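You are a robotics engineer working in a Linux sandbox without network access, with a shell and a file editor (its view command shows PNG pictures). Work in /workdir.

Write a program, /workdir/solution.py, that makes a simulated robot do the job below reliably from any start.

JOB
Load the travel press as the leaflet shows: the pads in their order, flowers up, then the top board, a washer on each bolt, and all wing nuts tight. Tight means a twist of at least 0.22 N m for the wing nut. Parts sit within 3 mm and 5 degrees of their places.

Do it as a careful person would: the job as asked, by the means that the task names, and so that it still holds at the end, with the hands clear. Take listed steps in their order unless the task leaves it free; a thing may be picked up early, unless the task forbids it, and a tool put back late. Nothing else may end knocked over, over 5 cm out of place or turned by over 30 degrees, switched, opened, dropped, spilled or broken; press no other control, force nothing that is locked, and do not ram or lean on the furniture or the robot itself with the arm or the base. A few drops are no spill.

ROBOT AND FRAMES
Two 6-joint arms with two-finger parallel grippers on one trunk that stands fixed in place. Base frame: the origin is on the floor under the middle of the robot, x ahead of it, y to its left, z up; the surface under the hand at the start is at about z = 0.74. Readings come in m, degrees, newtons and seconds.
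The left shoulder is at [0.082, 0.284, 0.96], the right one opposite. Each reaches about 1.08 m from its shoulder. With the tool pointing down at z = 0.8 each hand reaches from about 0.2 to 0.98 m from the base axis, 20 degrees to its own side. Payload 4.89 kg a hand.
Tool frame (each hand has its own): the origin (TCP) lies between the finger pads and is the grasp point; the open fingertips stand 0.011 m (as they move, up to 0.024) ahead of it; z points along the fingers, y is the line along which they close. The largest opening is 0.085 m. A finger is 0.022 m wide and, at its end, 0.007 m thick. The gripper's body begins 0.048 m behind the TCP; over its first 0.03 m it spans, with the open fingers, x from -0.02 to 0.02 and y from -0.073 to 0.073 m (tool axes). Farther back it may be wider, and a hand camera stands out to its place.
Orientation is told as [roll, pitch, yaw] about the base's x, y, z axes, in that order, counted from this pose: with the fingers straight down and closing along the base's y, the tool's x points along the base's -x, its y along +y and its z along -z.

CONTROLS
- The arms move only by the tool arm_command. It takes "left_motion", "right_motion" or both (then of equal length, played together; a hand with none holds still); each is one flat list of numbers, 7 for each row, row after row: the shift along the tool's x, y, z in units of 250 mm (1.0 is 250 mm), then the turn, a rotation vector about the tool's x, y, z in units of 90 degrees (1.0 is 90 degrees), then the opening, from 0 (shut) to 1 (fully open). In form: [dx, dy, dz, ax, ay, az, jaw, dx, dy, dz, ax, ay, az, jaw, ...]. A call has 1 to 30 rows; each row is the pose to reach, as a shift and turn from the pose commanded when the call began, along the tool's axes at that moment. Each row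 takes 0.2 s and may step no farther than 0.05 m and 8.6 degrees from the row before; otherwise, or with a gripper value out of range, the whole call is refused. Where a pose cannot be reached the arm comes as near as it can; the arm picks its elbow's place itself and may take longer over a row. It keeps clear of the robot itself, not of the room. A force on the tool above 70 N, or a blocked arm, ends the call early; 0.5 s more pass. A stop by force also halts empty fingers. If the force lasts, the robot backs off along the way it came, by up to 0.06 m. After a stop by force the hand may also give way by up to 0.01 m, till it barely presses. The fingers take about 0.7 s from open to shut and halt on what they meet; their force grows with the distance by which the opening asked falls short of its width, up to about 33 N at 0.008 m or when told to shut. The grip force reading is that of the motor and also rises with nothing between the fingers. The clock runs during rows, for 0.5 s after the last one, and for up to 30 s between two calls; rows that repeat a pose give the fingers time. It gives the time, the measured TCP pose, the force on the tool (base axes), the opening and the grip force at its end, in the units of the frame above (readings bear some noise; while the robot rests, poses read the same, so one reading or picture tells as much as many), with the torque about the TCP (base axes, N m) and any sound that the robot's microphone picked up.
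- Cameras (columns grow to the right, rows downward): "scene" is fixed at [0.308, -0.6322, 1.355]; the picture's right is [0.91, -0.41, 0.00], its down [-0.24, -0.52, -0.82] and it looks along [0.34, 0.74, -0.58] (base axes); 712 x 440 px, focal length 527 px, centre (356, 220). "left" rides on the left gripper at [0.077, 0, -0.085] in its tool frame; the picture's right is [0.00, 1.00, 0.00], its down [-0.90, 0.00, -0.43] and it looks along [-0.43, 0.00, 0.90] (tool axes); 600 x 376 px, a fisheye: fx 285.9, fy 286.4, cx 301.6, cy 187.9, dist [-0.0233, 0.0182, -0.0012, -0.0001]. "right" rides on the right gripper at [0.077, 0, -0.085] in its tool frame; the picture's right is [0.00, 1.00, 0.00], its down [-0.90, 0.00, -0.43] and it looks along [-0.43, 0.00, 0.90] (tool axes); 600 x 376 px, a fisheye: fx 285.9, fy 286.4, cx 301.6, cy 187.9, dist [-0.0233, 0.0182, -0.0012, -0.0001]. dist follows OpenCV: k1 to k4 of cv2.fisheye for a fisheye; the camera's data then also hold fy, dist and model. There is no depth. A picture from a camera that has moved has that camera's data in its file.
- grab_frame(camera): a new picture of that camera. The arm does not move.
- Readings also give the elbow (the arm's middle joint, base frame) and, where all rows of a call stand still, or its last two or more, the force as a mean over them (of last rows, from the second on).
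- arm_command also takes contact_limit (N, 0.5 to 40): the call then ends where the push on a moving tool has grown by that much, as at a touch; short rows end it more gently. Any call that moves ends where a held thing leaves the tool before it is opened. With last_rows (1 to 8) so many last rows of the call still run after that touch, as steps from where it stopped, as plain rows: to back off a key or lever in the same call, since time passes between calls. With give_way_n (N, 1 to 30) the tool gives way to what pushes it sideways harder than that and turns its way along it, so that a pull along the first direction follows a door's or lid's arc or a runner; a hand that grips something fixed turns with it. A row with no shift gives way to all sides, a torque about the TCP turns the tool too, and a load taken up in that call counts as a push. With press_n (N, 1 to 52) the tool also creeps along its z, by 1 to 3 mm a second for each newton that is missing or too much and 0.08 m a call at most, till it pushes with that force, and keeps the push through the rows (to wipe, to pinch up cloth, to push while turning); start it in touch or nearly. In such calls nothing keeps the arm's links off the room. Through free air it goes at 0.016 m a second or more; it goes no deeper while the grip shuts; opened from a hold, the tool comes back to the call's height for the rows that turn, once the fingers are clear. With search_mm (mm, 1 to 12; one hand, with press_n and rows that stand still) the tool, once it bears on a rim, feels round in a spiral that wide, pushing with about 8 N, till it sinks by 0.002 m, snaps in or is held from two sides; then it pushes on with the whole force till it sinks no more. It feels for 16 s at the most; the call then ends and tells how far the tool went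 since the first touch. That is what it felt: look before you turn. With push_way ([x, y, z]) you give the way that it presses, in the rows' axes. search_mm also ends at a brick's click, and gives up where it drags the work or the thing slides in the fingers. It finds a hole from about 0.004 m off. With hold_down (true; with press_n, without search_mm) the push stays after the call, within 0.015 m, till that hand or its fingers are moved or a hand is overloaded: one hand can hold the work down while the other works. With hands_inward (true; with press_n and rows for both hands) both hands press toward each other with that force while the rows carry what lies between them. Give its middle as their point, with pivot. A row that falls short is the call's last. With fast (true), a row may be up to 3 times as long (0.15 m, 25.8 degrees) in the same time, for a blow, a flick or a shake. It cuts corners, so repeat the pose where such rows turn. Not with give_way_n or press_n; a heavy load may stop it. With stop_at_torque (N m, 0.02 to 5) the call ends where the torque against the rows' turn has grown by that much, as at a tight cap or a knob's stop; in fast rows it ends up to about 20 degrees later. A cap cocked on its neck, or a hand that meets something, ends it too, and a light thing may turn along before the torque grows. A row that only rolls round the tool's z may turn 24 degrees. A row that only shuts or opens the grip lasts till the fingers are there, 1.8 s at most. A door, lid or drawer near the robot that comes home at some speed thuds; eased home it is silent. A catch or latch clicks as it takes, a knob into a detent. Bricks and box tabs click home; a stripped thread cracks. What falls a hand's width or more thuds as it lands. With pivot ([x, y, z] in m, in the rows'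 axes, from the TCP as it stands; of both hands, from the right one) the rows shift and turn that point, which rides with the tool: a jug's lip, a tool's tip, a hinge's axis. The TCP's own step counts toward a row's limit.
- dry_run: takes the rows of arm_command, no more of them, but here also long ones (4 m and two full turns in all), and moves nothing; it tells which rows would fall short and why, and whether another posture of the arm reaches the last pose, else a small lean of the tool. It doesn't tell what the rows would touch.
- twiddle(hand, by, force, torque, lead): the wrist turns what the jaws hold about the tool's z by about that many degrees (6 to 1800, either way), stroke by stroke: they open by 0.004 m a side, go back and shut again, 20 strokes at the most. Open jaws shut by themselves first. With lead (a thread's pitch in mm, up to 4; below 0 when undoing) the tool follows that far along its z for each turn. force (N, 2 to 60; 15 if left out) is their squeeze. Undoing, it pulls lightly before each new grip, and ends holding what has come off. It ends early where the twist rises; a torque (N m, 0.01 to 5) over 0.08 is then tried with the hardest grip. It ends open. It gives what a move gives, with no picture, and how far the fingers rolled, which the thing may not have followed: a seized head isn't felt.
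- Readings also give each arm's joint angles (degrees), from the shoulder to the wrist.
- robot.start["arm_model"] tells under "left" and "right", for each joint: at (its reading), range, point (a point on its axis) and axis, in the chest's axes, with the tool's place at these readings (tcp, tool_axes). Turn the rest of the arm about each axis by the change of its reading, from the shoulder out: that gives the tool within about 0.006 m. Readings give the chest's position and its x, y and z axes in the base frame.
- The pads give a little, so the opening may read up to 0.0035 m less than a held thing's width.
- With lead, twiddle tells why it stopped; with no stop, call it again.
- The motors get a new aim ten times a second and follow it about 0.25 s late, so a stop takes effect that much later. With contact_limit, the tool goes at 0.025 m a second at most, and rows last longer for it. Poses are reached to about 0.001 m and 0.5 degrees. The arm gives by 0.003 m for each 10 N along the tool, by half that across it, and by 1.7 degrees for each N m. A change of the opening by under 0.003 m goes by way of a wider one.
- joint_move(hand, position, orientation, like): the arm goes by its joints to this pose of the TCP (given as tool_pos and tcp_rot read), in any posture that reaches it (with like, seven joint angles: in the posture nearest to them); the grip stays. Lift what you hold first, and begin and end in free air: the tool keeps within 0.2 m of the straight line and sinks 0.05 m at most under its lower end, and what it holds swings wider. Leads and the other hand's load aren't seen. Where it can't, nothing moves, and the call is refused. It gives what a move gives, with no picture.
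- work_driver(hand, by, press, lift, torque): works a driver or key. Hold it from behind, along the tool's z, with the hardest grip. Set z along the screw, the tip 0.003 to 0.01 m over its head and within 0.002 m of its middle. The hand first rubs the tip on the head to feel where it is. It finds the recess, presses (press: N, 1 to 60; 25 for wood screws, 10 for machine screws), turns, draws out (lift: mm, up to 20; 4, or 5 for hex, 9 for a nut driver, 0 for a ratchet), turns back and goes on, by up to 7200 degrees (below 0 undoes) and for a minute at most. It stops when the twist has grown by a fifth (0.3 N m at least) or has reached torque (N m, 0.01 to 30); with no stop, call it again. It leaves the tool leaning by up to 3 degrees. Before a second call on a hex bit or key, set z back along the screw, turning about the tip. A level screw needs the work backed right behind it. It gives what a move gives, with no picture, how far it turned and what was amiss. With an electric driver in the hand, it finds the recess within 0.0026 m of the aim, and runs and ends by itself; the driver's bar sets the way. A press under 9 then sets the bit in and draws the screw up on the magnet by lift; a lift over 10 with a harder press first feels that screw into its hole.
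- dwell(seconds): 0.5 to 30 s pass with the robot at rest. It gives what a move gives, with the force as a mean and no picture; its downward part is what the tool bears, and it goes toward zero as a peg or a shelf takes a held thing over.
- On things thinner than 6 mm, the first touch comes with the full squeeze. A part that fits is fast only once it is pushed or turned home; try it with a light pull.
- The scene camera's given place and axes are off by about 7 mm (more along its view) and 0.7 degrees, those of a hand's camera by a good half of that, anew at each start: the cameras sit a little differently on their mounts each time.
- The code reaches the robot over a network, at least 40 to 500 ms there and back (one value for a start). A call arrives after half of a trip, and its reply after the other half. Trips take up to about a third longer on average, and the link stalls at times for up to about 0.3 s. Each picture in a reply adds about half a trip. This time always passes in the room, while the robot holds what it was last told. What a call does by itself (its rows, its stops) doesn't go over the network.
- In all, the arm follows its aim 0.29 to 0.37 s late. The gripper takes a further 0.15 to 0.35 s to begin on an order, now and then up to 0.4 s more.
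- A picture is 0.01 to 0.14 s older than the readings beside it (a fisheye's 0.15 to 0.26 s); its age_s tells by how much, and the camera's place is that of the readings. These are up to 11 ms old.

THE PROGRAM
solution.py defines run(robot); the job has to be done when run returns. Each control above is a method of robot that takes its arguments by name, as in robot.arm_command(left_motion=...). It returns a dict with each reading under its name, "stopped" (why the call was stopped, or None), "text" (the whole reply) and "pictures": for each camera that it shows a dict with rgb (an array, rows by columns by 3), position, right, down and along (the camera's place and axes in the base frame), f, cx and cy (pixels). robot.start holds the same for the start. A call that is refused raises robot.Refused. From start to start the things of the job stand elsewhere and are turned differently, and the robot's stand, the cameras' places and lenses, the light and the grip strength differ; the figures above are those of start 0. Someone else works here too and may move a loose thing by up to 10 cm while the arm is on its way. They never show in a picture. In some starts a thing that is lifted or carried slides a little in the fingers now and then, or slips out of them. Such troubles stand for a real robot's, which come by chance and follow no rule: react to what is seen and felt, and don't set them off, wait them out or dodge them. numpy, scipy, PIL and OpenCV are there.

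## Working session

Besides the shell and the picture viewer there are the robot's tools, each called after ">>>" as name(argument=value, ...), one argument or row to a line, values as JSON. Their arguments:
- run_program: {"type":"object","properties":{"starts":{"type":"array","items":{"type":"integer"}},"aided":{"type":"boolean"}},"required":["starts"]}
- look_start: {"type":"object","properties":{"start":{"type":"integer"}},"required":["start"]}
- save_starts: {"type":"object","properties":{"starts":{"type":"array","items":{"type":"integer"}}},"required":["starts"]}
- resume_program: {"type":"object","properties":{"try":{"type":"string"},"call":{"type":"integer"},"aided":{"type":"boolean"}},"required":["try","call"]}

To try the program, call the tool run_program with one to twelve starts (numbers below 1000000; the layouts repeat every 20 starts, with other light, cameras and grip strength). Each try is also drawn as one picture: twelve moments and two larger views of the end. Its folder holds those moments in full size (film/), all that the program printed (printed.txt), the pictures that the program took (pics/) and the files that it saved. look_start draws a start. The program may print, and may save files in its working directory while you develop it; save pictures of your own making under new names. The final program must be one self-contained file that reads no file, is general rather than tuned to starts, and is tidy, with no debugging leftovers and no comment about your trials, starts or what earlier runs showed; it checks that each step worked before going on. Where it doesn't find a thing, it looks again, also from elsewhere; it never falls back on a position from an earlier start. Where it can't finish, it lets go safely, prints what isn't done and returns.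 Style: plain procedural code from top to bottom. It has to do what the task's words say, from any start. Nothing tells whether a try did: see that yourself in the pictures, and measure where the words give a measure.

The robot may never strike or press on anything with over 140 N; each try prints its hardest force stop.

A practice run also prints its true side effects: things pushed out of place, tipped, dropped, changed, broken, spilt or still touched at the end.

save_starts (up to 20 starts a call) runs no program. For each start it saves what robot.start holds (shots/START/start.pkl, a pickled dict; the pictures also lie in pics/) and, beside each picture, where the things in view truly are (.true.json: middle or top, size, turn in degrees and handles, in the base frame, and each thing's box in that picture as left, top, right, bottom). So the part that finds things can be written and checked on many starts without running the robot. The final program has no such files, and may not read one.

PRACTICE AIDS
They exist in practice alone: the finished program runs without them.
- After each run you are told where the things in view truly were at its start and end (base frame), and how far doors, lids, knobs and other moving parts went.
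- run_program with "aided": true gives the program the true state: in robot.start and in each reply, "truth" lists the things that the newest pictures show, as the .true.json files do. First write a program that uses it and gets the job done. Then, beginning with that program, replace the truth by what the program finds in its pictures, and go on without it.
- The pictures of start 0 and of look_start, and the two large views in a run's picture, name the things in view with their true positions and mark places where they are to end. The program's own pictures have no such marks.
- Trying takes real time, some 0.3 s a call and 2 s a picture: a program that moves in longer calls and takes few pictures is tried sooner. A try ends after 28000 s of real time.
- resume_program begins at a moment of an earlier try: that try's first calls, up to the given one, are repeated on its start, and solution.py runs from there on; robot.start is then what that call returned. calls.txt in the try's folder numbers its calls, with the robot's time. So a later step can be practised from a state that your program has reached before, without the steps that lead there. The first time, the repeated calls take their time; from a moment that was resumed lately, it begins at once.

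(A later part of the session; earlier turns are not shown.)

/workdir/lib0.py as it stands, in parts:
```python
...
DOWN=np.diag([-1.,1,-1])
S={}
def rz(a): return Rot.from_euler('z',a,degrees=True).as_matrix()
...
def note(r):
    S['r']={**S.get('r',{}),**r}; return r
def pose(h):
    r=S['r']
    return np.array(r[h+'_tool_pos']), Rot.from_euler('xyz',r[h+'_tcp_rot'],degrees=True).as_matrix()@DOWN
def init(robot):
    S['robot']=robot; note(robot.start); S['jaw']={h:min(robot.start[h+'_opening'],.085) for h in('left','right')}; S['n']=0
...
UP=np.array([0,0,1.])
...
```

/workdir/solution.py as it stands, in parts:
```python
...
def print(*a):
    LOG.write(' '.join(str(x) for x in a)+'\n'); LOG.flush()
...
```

View /workdir/v/a.png

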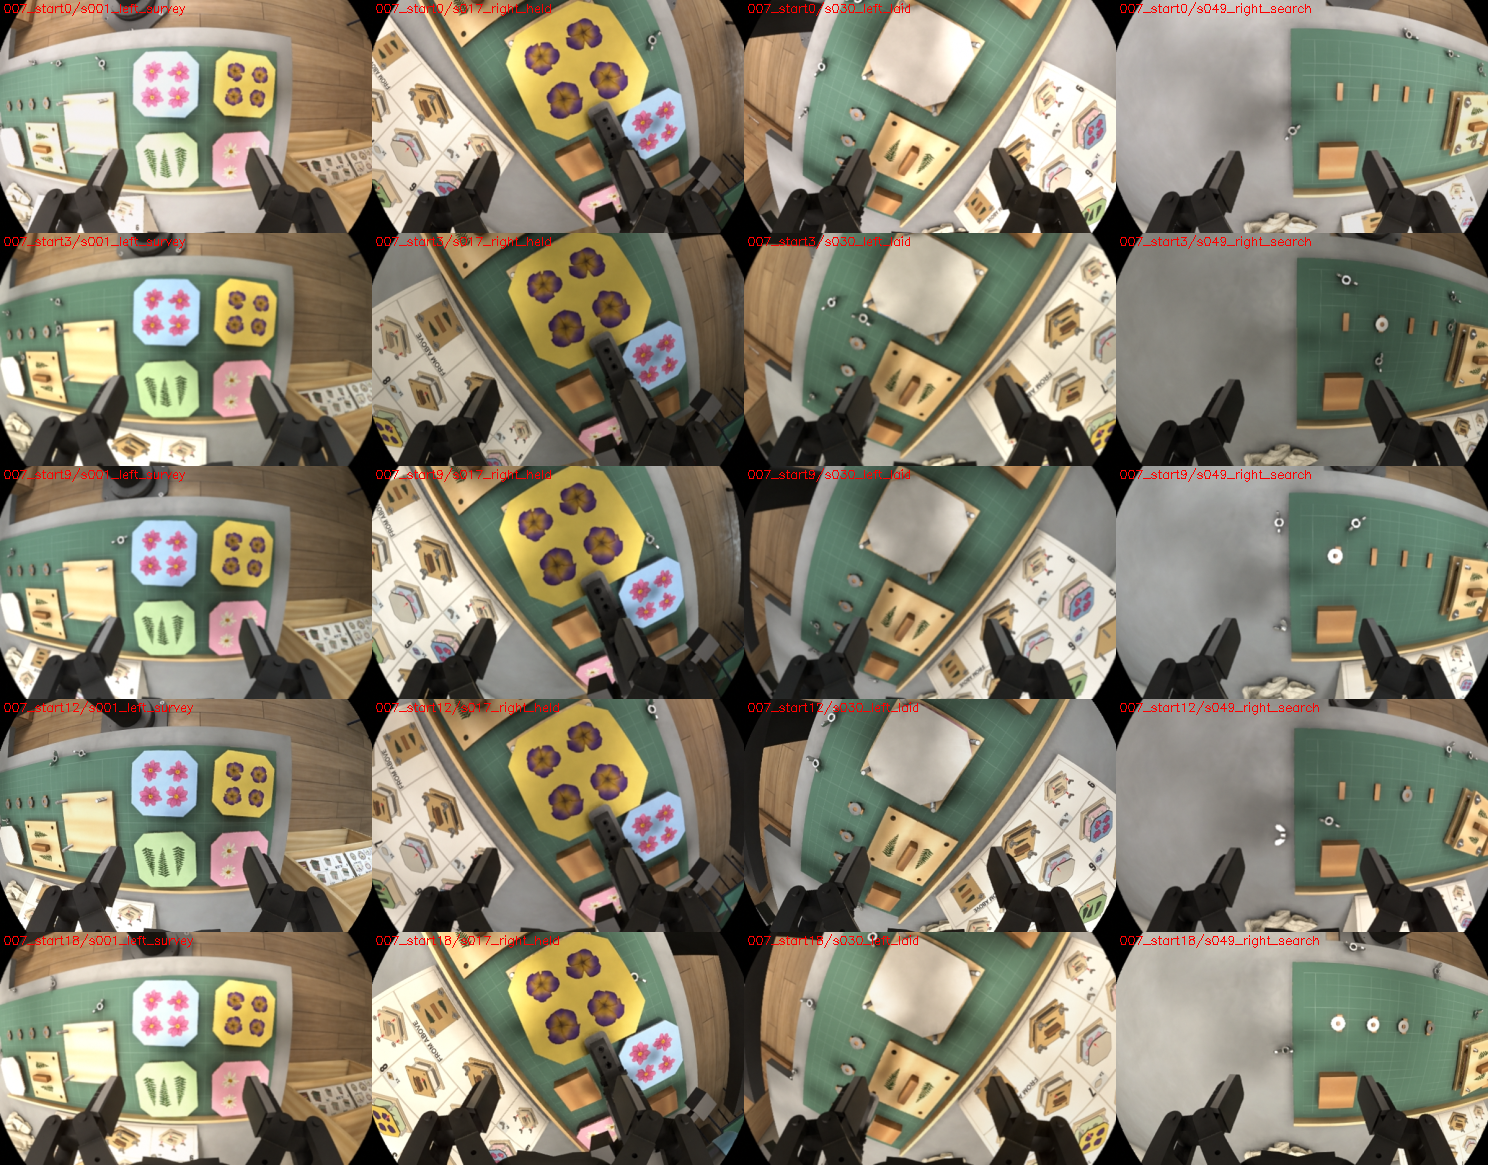

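```bash
cd /workdir; cat lib0.py > solution.py; cat >> solution.py <<'E'
def run(robot):
    init(robot); h='right'
    C=list(pose(h)); rng=np.random.default_rng(0)
    def mv(p,R,hold,ease,step=.045):
        p0,R0=C; d=R0.T@(p-p0); v=Rot.from_matrix(R0.T@R).as_rotvec(degrees=True)
        n=int(max(1,np.ceil(np.linalg.norm(d)/step),np.ceil(np.linalg.norm(v)/8)))
        u=list(np.arange(1,n+1)/n)
        if ease: u=u[:-1]+[1-.4/n,1-.1/n,1]
        u+=[1]*hold
        note(robot.arm_command(right_motion=[float(x) for k in u for x in [*(d*k/.25),*(v*k/90),1]])); C[:]=p,R
    def err():
        p,R=pose(h); return '%s %.2f'%(np.round((p-C[0])*1000,1),np.degrees(Rot.from_matrix(R.T@C[1]).magnitude()))
    for hold,ease in [(0,0),(0,0),(2,0),(2,0),(0,1),(0,1),(0,1),(2,1),(2,1),(2,1)]:
        p=np.array([.55,-.2,.92])+rng.uniform(-.1,.1,3)*[1,1,.5]; R=rz(rng.uniform(-40,40))@DOWN
        mv(p,R,hold,ease); a=err(); note(robot.dwell(seconds=.5)); b=err(); note(robot.dwell(seconds=1)); c=err()
        mv(p+[.001,0,0],R,0,0); d=err();mv(p+[.001,0,-.01],R,0,0,.002); e=err()
        print(hold,ease,a,'|',b,'|',c,'|',d,'|',e)
    p0,R0=C
    r=robot.dry_run(right_motion=[-1,0,0,0,0,0,1,-3,0,0,0,0,0,1,0,2,0,0,0,0,1,1.4,0,0,0,0,0,1]); print({k:v for k,v in r.items() if k!='truth'})
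E
```

```text
(no output)
```

>>> run_program(
  starts=[9],
  aided=true,
)

```text
start 9: the program ran to its end; ended at 81 s after 51 calls; force stops 0; side effects: none; picture: runs/008_start9/film.png
truly, at the start (base frame, m): green blotting pad middle [0.627, 0.3, 0.775], turned -87.0 degrees; yellow blotting pad middle [0.47, 0.455, 0.775], turned -94.0 degrees; pink blotting pad middle [0.627, 0.455, 0.775], turned -88.0 degrees; blue blotting pad middle [0.47, 0.3, 0.775], turned -92.0 degrees; white blotting pad middle [0.627, -0.215, 0.775], turned -86.0 degrees; travel press top middle [0.62, -0.055, 0.765], turned -90.0 degrees; washer middle [0.498, -0.02, 0.758], turned -90.0 degrees; washer middle [0.498, -0.086, 0.758], turned -90.0 degrees; washer middle [0.498, -0.152, 0.758], turned -90.0 degrees; washer middle [0.498, -0.218, 0.758], turned -90.0 degrees; wing nut middle [0.441, 0.207, 0.759], turned -72.0 degrees; wing nut middle [0.639, -0.319, 0.747], turned -39.0 degrees; wing nut middle [0.442, -0.189, 0.759], turned -49.0 degrees; wing nut middle [0.443, -0.316, 0.75], turned 3.0 degrees; flower t-shirt middle [0.894, -0.359, 0.772], its own corners (two of the hem, then the upper outer ends) [[0.973, -0.355, 0.741], [0.901, -0.363, 0.741], [0.845, -0.261, 0.741], [0.949, -0.436, 0.741]], the middle of its top edge [0.81, -0.336, 0.745], 21% lying open; travel press work board middle [0.552, 0.12, 0.756], turned -90.0 degrees
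truly, at the end (base frame, m): green blotting pad middle [0.627, 0.3, 0.775], turned -87.0 degrees; yellow blotting pad middle [0.47, 0.455, 0.775], turned -94.0 degrees; pink blotting pad middle [0.627, 0.455, 0.775], turned -88.0 degrees; blue blotting pad middle [0.47, 0.3, 0.775], turned -92.0 degrees; white blotting pad middle [0.627, -0.215, 0.775], turned -86.0 degrees; travel press top middle [0.62, -0.055, 0.765], turned -90.0 degrees; washer middle [0.498, -0.02, 0.758], turned -90.0 degrees; washer middle [0.498, -0.086, 0.758], turned -90.0 degrees; washer middle [0.498, -0.152, 0.758], turned -90.0 degrees; washer middle [0.498, -0.218, 0.758], turned -90.0 degrees; wing nut middle [0.441, 0.207, 0.759], turned -72.0 degrees; wing nut middle [0.639, -0.319, 0.747], turned -39.0 degrees; wing nut middle [0.442, -0.189, 0.759], turned -49.0 degrees; wing nut middle [0.443, -0.316, 0.75], turned 3.0 degrees; travel press base middle [0.552, 0.12, 0.777], turned -90.0 degrees; travel press work board middle [0.552, 0.12, 0.756], turned -90.0 degrees
0 0 [-0.1  2.3  1.4] 0.10 | [-0.3  2.   1.5] 0.23 | [-0.3  2.   1.5] 0.23 | [1.1 1.7 0.6] 0.23 | [-0.3  0.  -0.1] 0.23
0 0 [0.5 0.2 1.6] 0.36 | [ 0.5 -0.1  1.7] 0.27 | [ 0.5 -0.1  1.7] 0.27 | [0.4 0.1 1.8] 0.27 | [ 0.2  0.1 -0.8] 0.27
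2 0 [-0.1  0.6 -0.3] 0.22 | [-0.1  0.6 -0.3] 0.22 | [-0.1  0.6 -0.3] 0.22 | [ 0.5 -0.2 -0.2] 0.22 | [0.3 1.  0.1] 0.22
2 0 [ 2.7  1.5 -1.1] 0.11 | [ 2.7  1.7 -1.1] 0.11 | [ 2.7  1.7 -1.1] 0.11 | [ 1.7  1.7 -1.1] 0.11 | [1.  0.4 0.9] 0.11
0 1 [-0.   0.4  0.2] 0.25 | [0.1 0.2 0.3] 0.31 | [0.1 0.2 0.2] 0.31 | [ 0.3  0.5 -0.9] 0.31 | [-1.   0.1  0.9] 0.31
0 1 [ 0.4 -1.3  1.1] 0.36 | [ 0.5 -1.1  1. ] 0.28 | [ 0.5 -1.1  1. ] 0.28 | [ 0.2 -1.  -0.2] 0.28 | [-0.2  0.4  0. ] 0.28
0 1 [ 2.3 -0.2  1.5] 0.16 | [ 2.2 -0.3  1.7] 0.16 | [ 2.2 -0.3  1.7] 0.16 | [ 1.1 -0.3  0.7] 0.16 | [-0.2 -0.6  0.2] 0.16
2 1 [ 0.7 -0.5  0.4] 0.34 | [ 0.7 -0.5  0.4] 0.34 | [ 0.7 -0.5  0.4] 0.34 | [ 0.7 -0.2  1.4] 0.34 | [ 0.3 -0.1  0.1] 0.34
2 1 [ 0.7  0.6 -0.2] 0.29 | [ 0.7  0.5 -0.3] 0.29 | [ 0.7  0.5 -0.2] 0.29 | [ 0.4  0.7 -0.2] 0.29 | [ 0.2 -0.4  0.6] 0.29
2 1 [-0.7 -0.4  1.4] 0.33 | [-0.7 -0.4  1.4] 0.33 | [-0.7 -0.4  1.4] 0.33 | [-0.7 -0.9  1.6] 0.33 | [-0.3  0.2  1.6] 0.33
{'stopped': None, 'text': 'right hand would fall short: row 2, 3, 4 (row 2: joint 3 at its end (1 is at the shoulder); short by 0.365 m and 0.0 degrees; another posture of the arm reaches the last pose)', 'right hand would fall short': 'row 2, 3, 4 (row 2: joint 3 at its end (1 is at the shoulder); short by 0.365 m and 0.0 degrees; another posture of the arm reaches the last pose)', 'pictures': {}}
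```

```bash
cd /workdir; cat lib0.py > solution.py; cat >> solution.py <<'E'
def run(robot):
    init(robot); h='right'; f=open('log.txt','w')
    C=list(pose(h)); rng=np.random.default_rng(0)
    def pts(P,**kw):
        p0,R0=C
        note(robot.arm_command(right_motion=[float(x) for q in P for x in [*(R0.T@(q-p0)/.25),0,0,0,1]],**kw)); C[0]=P[-1]
    def mv(p,R,step=.045,**kw):
        p0,R0=C; d=R0.T@(p-p0); v=Rot.from_matrix(R0.T@R).as_rotvec(degrees=True)
        n=int(max(1,np.ceil(np.linalg.norm(d)/step),np.ceil(np.linalg.norm(v)/8)))
        note(robot.arm_command(right_motion=[float(x) for k in np.arange(1,n+1)/n for x in [*(d*k/.25),*(v*k/90),1]],**kw)); C[:]=p,R
    def err(t):
        p,R=pose(h); return '%4.1f,%4.1f,%4.1f'%tuple((p-t)*1000)
    for mode in 'aaabbbcccdddeeefff':
        p=np.array([.6,-.0,.9])+rng.uniform(-.1,.1,3)*[1,1,.3]; R=rz(rng.uniform(-40,40))@DOWN
        mv(p,R); o=[err(p)]; t0=S['r']['time_s']
        for i in range(5):
            if mode=='a': pts([C[0]+p-pose(h)[0]])
            if mode=='b': pts([p+.002*(1-k/12)*np.array([np.cos(k*1.57),np.sin(k*1.57),.5*np.cos(k*2.1)]) for k in range(13)])
            if mode=='c': p=p-UP*.004; mv(p,R,.00101)
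            if mode=='d': p=p-UP*.004; mv(p,R,.00101,contact_limit=4)
            if mode=='e': pts([p]*3)
            if mode=='f': p=p-UP*.002; mv(p,R,.00026,contact_limit=4)
            o.append(err(p))
        print(mode,' | '.join(o),round(S['r']['time_s']-t0,1),file=f,flush=True)
E
```

```text
(no output)
```

>>> run_program(
  starts=[9],
  aided=true,
)

```text
start 9: the program ran to its end; ended at 201 s after 108 calls; force stops 0; side effects: none; picture: runs/009_start9/film.png
truly, at the start (base frame, m): green blotting pad middle [0.627, 0.3, 0.775], turned -87.0 degrees; yellow blotting pad middle [0.47, 0.455, 0.775], turned -94.0 degrees; pink blotting pad middle [0.627, 0.455, 0.775], turned -88.0 degrees; blue blotting pad middle [0.47, 0.3, 0.775], turned -92.0 degrees; white blotting pad middle [0.627, -0.215, 0.775], turned -86.0 degrees; travel press top middle [0.62, -0.055, 0.765], turned -90.0 degrees; washer middle [0.498, -0.02, 0.758], turned -90.0 degrees; washer middle [0.498, -0.086, 0.758], turned -90.0 degrees; washer middle [0.498, -0.152, 0.758], turned -90.0 degrees; washer middle [0.498, -0.218, 0.758], turned -90.0 degrees; wing nut middle [0.441, 0.207, 0.759], turned -72.0 degrees; wing nut middle [0.639, -0.319, 0.747], turned -39.0 degrees; wing nut middle [0.442, -0.189, 0.759], turned -49.0 degrees; wing nut middle [0.443, -0.316, 0.75], turned 3.0 degrees; flower t-shirt middle [0.894, -0.359, 0.772], its own corners (two of the hem, then the upper outer ends) [[0.973, -0.355, 0.741], [0.901, -0.363, 0.741], [0.845, -0.261, 0.741], [0.949, -0.436, 0.741]], the middle of its top edge [0.81, -0.336, 0.745], 21% lying open; travel press work board middle [0.552, 0.12, 0.756], turned -90.0 degrees
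truly, at the end (base frame, m): green blotting pad middle [0.627, 0.3, 0.775], turned -87.0 degrees; yellow blotting pad middle [0.47, 0.455, 0.775], turned -94.0 degrees; pink blotting pad middle [0.627, 0.455, 0.775], turned -88.0 degrees; blue blotting pad middle [0.47, 0.3, 0.775], turned -92.0 degrees; white blotting pad middle [0.627, -0.215, 0.775], turned -86.0 degrees; travel press top middle [0.62, -0.055, 0.765], turned -90.0 degrees; washer middle [0.498, -0.02, 0.758], turned -90.0 degrees; washer middle [0.498, -0.086, 0.758], turned -90.0 degrees; washer middle [0.498, -0.152, 0.758], turned -90.0 degrees; washer middle [0.498, -0.218, 0.758], turned -90.0 degrees; wing nut middle [0.441, 0.207, 0.759], turned -72.0 degrees; wing nut middle [0.639, -0.319, 0.747], turned -39.0 degrees; wing nut middle [0.442, -0.189, 0.759], turned -49.0 degrees; wing nut middle [0.443, -0.316, 0.75], turned 3.0 degrees; travel press base middle [0.552, 0.12, 0.777], turned -90.0 degrees; travel press work board middle [0.552, 0.12, 0.756], turned -90.0 degrees
```

```bash
cd /workdir; cat runs/009*/log.txt
```

```text
a -1.7, 0.0,-0.1 |  0.8,-0.7,-1.2 |  0.6, 0.3, 0.8 |  0.6, 0.3, 0.8 | -0.3, 0.1, 1.1 | -0.5, 0.2,-1.0 5.0
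a -0.5, 0.8, 0.0 |  0.4,-0.9, 0.3 |  0.1,-0.1, 0.0 | -1.4, 0.7, 0.2 | -0.2, 0.7, 0.1 |  1.1,-1.0,-0.2 4.9
a  1.1, 1.2, 2.0 | -0.8,-1.0,-1.7 |  0.5,-0.6, 0.5 | -0.4, 1.3,-0.3 |  0.3,-0.6,-0.7 | -0.1, 1.5, 0.7 5.0
b  3.0, 0.7, 1.4 | -1.0, 0.4, 1.4 |  0.3,-0.3, 0.5 | -0.8, 0.4, 1.1 | -0.3, 0.4, 0.6 | -0.5, 0.1, 0.6 17.0
b -1.7, 0.3,-0.3 | -0.4, 0.3, 0.7 |  0.6, 0.0, 0.3 | -0.6, 1.1, 0.4 | -0.3, 0.0, 1.4 | -0.3, 0.0, 1.1 16.9
b -0.3, 2.1, 2.3 | -0.1, 0.1, 0.4 | -1.2, 0.2, 1.1 | -0.9, 0.6, 0.7 |  0.3,-0.4, 0.3 | -0.4,-0.3, 1.7 17.0
c  1.0, 0.6, 0.7 |  0.2, 0.4, 1.4 |  0.3, 0.6, 2.3 | -0.6,-0.9, 1.9 | -0.7, 0.4, 0.3 |  0.3, 0.4, 1.5 8.0
c  0.6, 1.4, 0.2 |  0.9, 0.3, 0.8 |  0.1,-0.1, 0.6 | -1.1,-0.3, 1.6 | -0.4,-0.1, 0.4 | -0.2,-0.1, 0.1 7.9
c  0.5, 1.8, 1.0 |  0.4, 0.2, 0.8 | -0.0, 0.4, 1.0 | -0.8, 0.1, 0.7 |  0.2, 0.2, 1.6 |  0.4, 0.6, 1.5 7.9
d -0.1, 1.2,-2.1 | -0.1, 0.1, 1.0 | -0.3, 0.4,-0.0 | -0.2, 0.2, 1.0 |  0.4,-0.6, 0.9 |  0.7,-0.4, 1.6 7.9
d -1.0, 0.2,-1.2 | -0.2, 0.1, 0.7 | -0.2, 0.1, 0.3 | -0.2, 0.3, 1.3 |  0.1, 0.3, 0.2 | -1.4,-0.3,-0.2 7.9
d  1.0, 0.2, 0.9 |  0.3, 0.1,-0.1 |  0.5,-0.7, 0.1 |  0.4, 0.3, 1.0 |  0.3,-0.1, 1.6 |  0.1,-0.3, 1.5 7.9
e  1.8, 0.1, 1.6 |  1.8,-0.0, 1.7 |  1.8,-0.0, 1.7 |  1.8,-0.0, 1.7 |  1.8,-0.0, 1.7 |  1.8,-0.0, 1.7 7.0
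e  1.3,-1.2, 0.4 |  0.9,-0.9, 0.4 |  0.9,-0.9, 0.3 |  0.9,-0.9, 0.3 |  0.9,-0.9, 0.3 |  0.9,-0.9, 0.4 6.9
e -3.6,-1.2, 3.1 | -3.6,-1.2, 3.2 | -3.6,-1.2, 3.2 | -3.6,-1.2, 3.2 | -3.6,-1.2, 3.2 | -3.6,-1.2, 3.2 6.9
f -0.1, 1.7,-0.0 | -0.8,-0.0, 0.6 |  0.4, 0.5, 0.7 | -0.4, 0.1, 0.4 | -0.4,-0.0, 1.7 | -0.2,-0.0, 1.5 11.9
f  0.5, 2.3, 1.9 | -0.2, 0.2, 0.9 |  0.2,-0.8, 1.0 | -0.3, 0.1, 0.8 | -0.3, 1.2, 0.8 | -0.2, 0.4, 0.7 12.1
f  0.2,-1.5, 0.4 | -0.3,-0.7, 1.2 | -0.5, 0.2, 1.0 | -0.4, 0.0, 1.0 | -0.3, 0.1, 1.2 | -0.4, 0.0, 1.0 11.9
```

```bash
cd /workdir; python3 - <<'E'
s=open('solution.py').read()
s=s[:s.index("    for mode in")]+'''    p=np.array([.6,0,.9]); mv(p,DOWN)
    for ax,st,n in ((0,.0002,14),(0,-.0002,14),(1,.0002,12),(1,-.0002,12),(2,-.0002,12),(0,.00005,10),(0,.0006,10),(2,-.001,10)):
        o=[]
        for i in range(n):
            p=p+np.eye(3)[ax]*st; pts([p]); o.append((pose(h)[0]-p)*1000)
        print('axis',ax,st,file=f)
        for k in range(3): print('  ',' '.join('%4.1f'%e[k] for e in o),file=f,flush=True)
'''
open('solution.py','w').write(s)
E
```

```text
(no output)
```

>>> run_program(
  starts=[9],
  aided=true,
)

```text
start 9: the program ran to its end; ended at 97 s after 95 calls; force stops 0; side effects: none; picture: runs/010_start9/film.png
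truly, at the start (base frame, m): green blotting pad middle [0.627, 0.3, 0.775], turned -87.0 degrees; yellow blotting pad middle [0.47, 0.455, 0.775], turned -94.0 degrees; pink blotting pad middle [0.627, 0.455, 0.775], turned -88.0 degrees; blue blotting pad middle [0.47, 0.3, 0.775], turned -92.0 degrees; white blotting pad middle [0.627, -0.215, 0.775], turned -86.0 degrees; travel press top middle [0.62, -0.055, 0.765], turned -90.0 degrees; washer middle [0.498, -0.02, 0.758], turned -90.0 degrees; washer middle [0.498, -0.086, 0.758], turned -90.0 degrees; washer middle [0.498, -0.152, 0.758], turned -90.0 degrees; washer middle [0.498, -0.218, 0.758], turned -90.0 degrees; wing nut middle [0.441, 0.207, 0.759], turned -72.0 degrees; wing nut middle [0.639, -0.319, 0.747], turned -39.0 degrees; wing nut middle [0.442, -0.189, 0.759], turned -49.0 degrees; wing nut middle [0.443, -0.316, 0.75], turned 3.0 degrees; flower t-shirt middle [0.894, -0.359, 0.772], its own corners (two of the hem, then the upper outer ends) [[0.973, -0.355, 0.741], [0.901, -0.363, 0.741], [0.845, -0.261, 0.741], [0.949, -0.436, 0.741]], the middle of its top edge [0.81, -0.336, 0.745], 21% lying open; travel press work board middle [0.552, 0.12, 0.756], turned -90.0 degrees
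truly, at the end (base frame, m): green blotting pad middle [0.627, 0.3, 0.775], turned -87.0 degrees; yellow blotting pad middle [0.47, 0.455, 0.775], turned -94.0 degrees; pink blotting pad middle [0.627, 0.455, 0.775], turned -88.0 degrees; blue blotting pad middle [0.47, 0.3, 0.775], turned -92.0 degrees; white blotting pad middle [0.627, -0.215, 0.775], turned -86.0 degrees; travel press top middle [0.62, -0.055, 0.765], turned -90.0 degrees; washer middle [0.498, -0.02, 0.758], turned -90.0 degrees; washer middle [0.498, -0.086, 0.758], turned -90.0 degrees; washer middle [0.498, -0.152, 0.758], turned -90.0 degrees; washer middle [0.498, -0.218, 0.758], turned -90.0 degrees; wing nut middle [0.441, 0.207, 0.759], turned -72.0 degrees; wing nut middle [0.639, -0.319, 0.747], turned -39.0 degrees; wing nut middle [0.442, -0.189, 0.759], turned -49.0 degrees; wing nut middle [0.443, -0.316, 0.75], turned 3.0 degrees; travel press base middle [0.552, 0.12, 0.777], turned -90.0 degrees; travel press work board middle [0.552, 0.12, 0.756], turned -90.0 degrees
```

```bash
cd /workdir; cat runs/010*/log.txt
```

```text
axis 0 0.0002
   -0.2 -0.4  0.2 -0.2 -0.6  0.2  0.5 -0.9 -0.4 -0.6 -0.8 -1.0  0.2  0.0
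   -0.7 -0.7 -0.5  0.5  0.6  0.8 -0.2 -0.5  1.0  1.0  1.0  0.9  0.1  0.2
   -0.6 -0.6  0.3  1.2  0.2  0.2  0.3  1.4  0.2  0.3  0.3  0.3 -0.9 -0.9
axis 0 -0.0002
    0.2  0.4  0.3  0.5 -0.4  0.3  0.4 -0.3  0.0  0.2  0.4  0.6  0.5  0.8
    0.2  0.2  1.3  1.2  0.8 -0.2 -0.2 -0.6 -0.6 -0.6 -0.6 -0.6 -0.6 -0.6
   -0.9 -0.9  0.4  0.4 -0.5 -0.7 -0.7  0.1  0.1  0.1  0.1  0.1  1.2  1.2
axis 1 0.0002
   -0.3  0.7  0.5 -0.9 -0.8  0.5  0.1  0.1  1.0 -0.1 -0.1 -0.1
   -1.0 -1.1 -0.2 -0.5 -0.7 -0.8 -0.0 -0.2 -0.0 -0.0 -0.1 -0.3
    1.5  1.4  1.3  1.4  1.4  0.3  0.3  0.3  0.3  1.7  1.6  1.6
axis 1 -0.0002
   -0.1 -0.1  0.3  1.2  1.2  0.2  0.3  0.3  0.0 -1.0 -0.5 -0.5
   -0.1  0.1 -0.5 -0.1  0.1  0.2  0.4  0.6  0.5  0.7 -0.2 -0.0
    1.6  1.6  1.3  0.3  0.4  0.5  0.4  0.5 -0.8 -0.5  0.6  0.6
axis 2 -0.0002
   -0.5 -0.7 -0.7  0.3  0.3  0.3  0.4  0.3 -0.5 -0.5 -0.4  0.6
   -0.0 -0.0 -0.0  0.3  0.4  0.4  0.6  0.6  0.3  0.3 -0.8 -0.6
    0.8 -0.0  0.3  0.1  0.4  0.5 -0.2  0.1  0.2  0.3  0.9 -0.2
axis 0 5e-05
    0.6  0.5  0.6  0.4  0.4  0.4  0.3  0.2  0.2  0.1
   -0.6 -0.6 -0.6 -0.6 -0.6 -0.6 -0.6 -0.6 -0.6 -0.6
   -0.1 -0.1 -0.1 -0.1 -0.1 -0.1 -0.1 -0.1 -0.1 -0.1
axis 0 0.0006
   -0.5 -0.1 -0.9 -0.3  0.1 -0.5 -0.1 -0.7 -0.4 -0.6
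   -0.6 -0.2  0.7 -0.1  0.3  0.3  0.5  0.5  0.9 -0.2
   -0.1 -0.1 -0.1 -0.0 -0.1 -0.1 -0.3 -0.3 -0.0 -0.2
axis 2 -0.001
   -0.8 -0.9 -0.9 -0.9 -0.0 -1.0 -0.8 -0.8 -1.6 -0.6
   -0.1 -0.1  0.7  0.8  0.9  0.9  0.8 -0.0 -0.4 -0.2
   -0.0  0.1  0.1 -0.8 -0.6 -0.0 -0.0  0.3 -0.1  0.1
```

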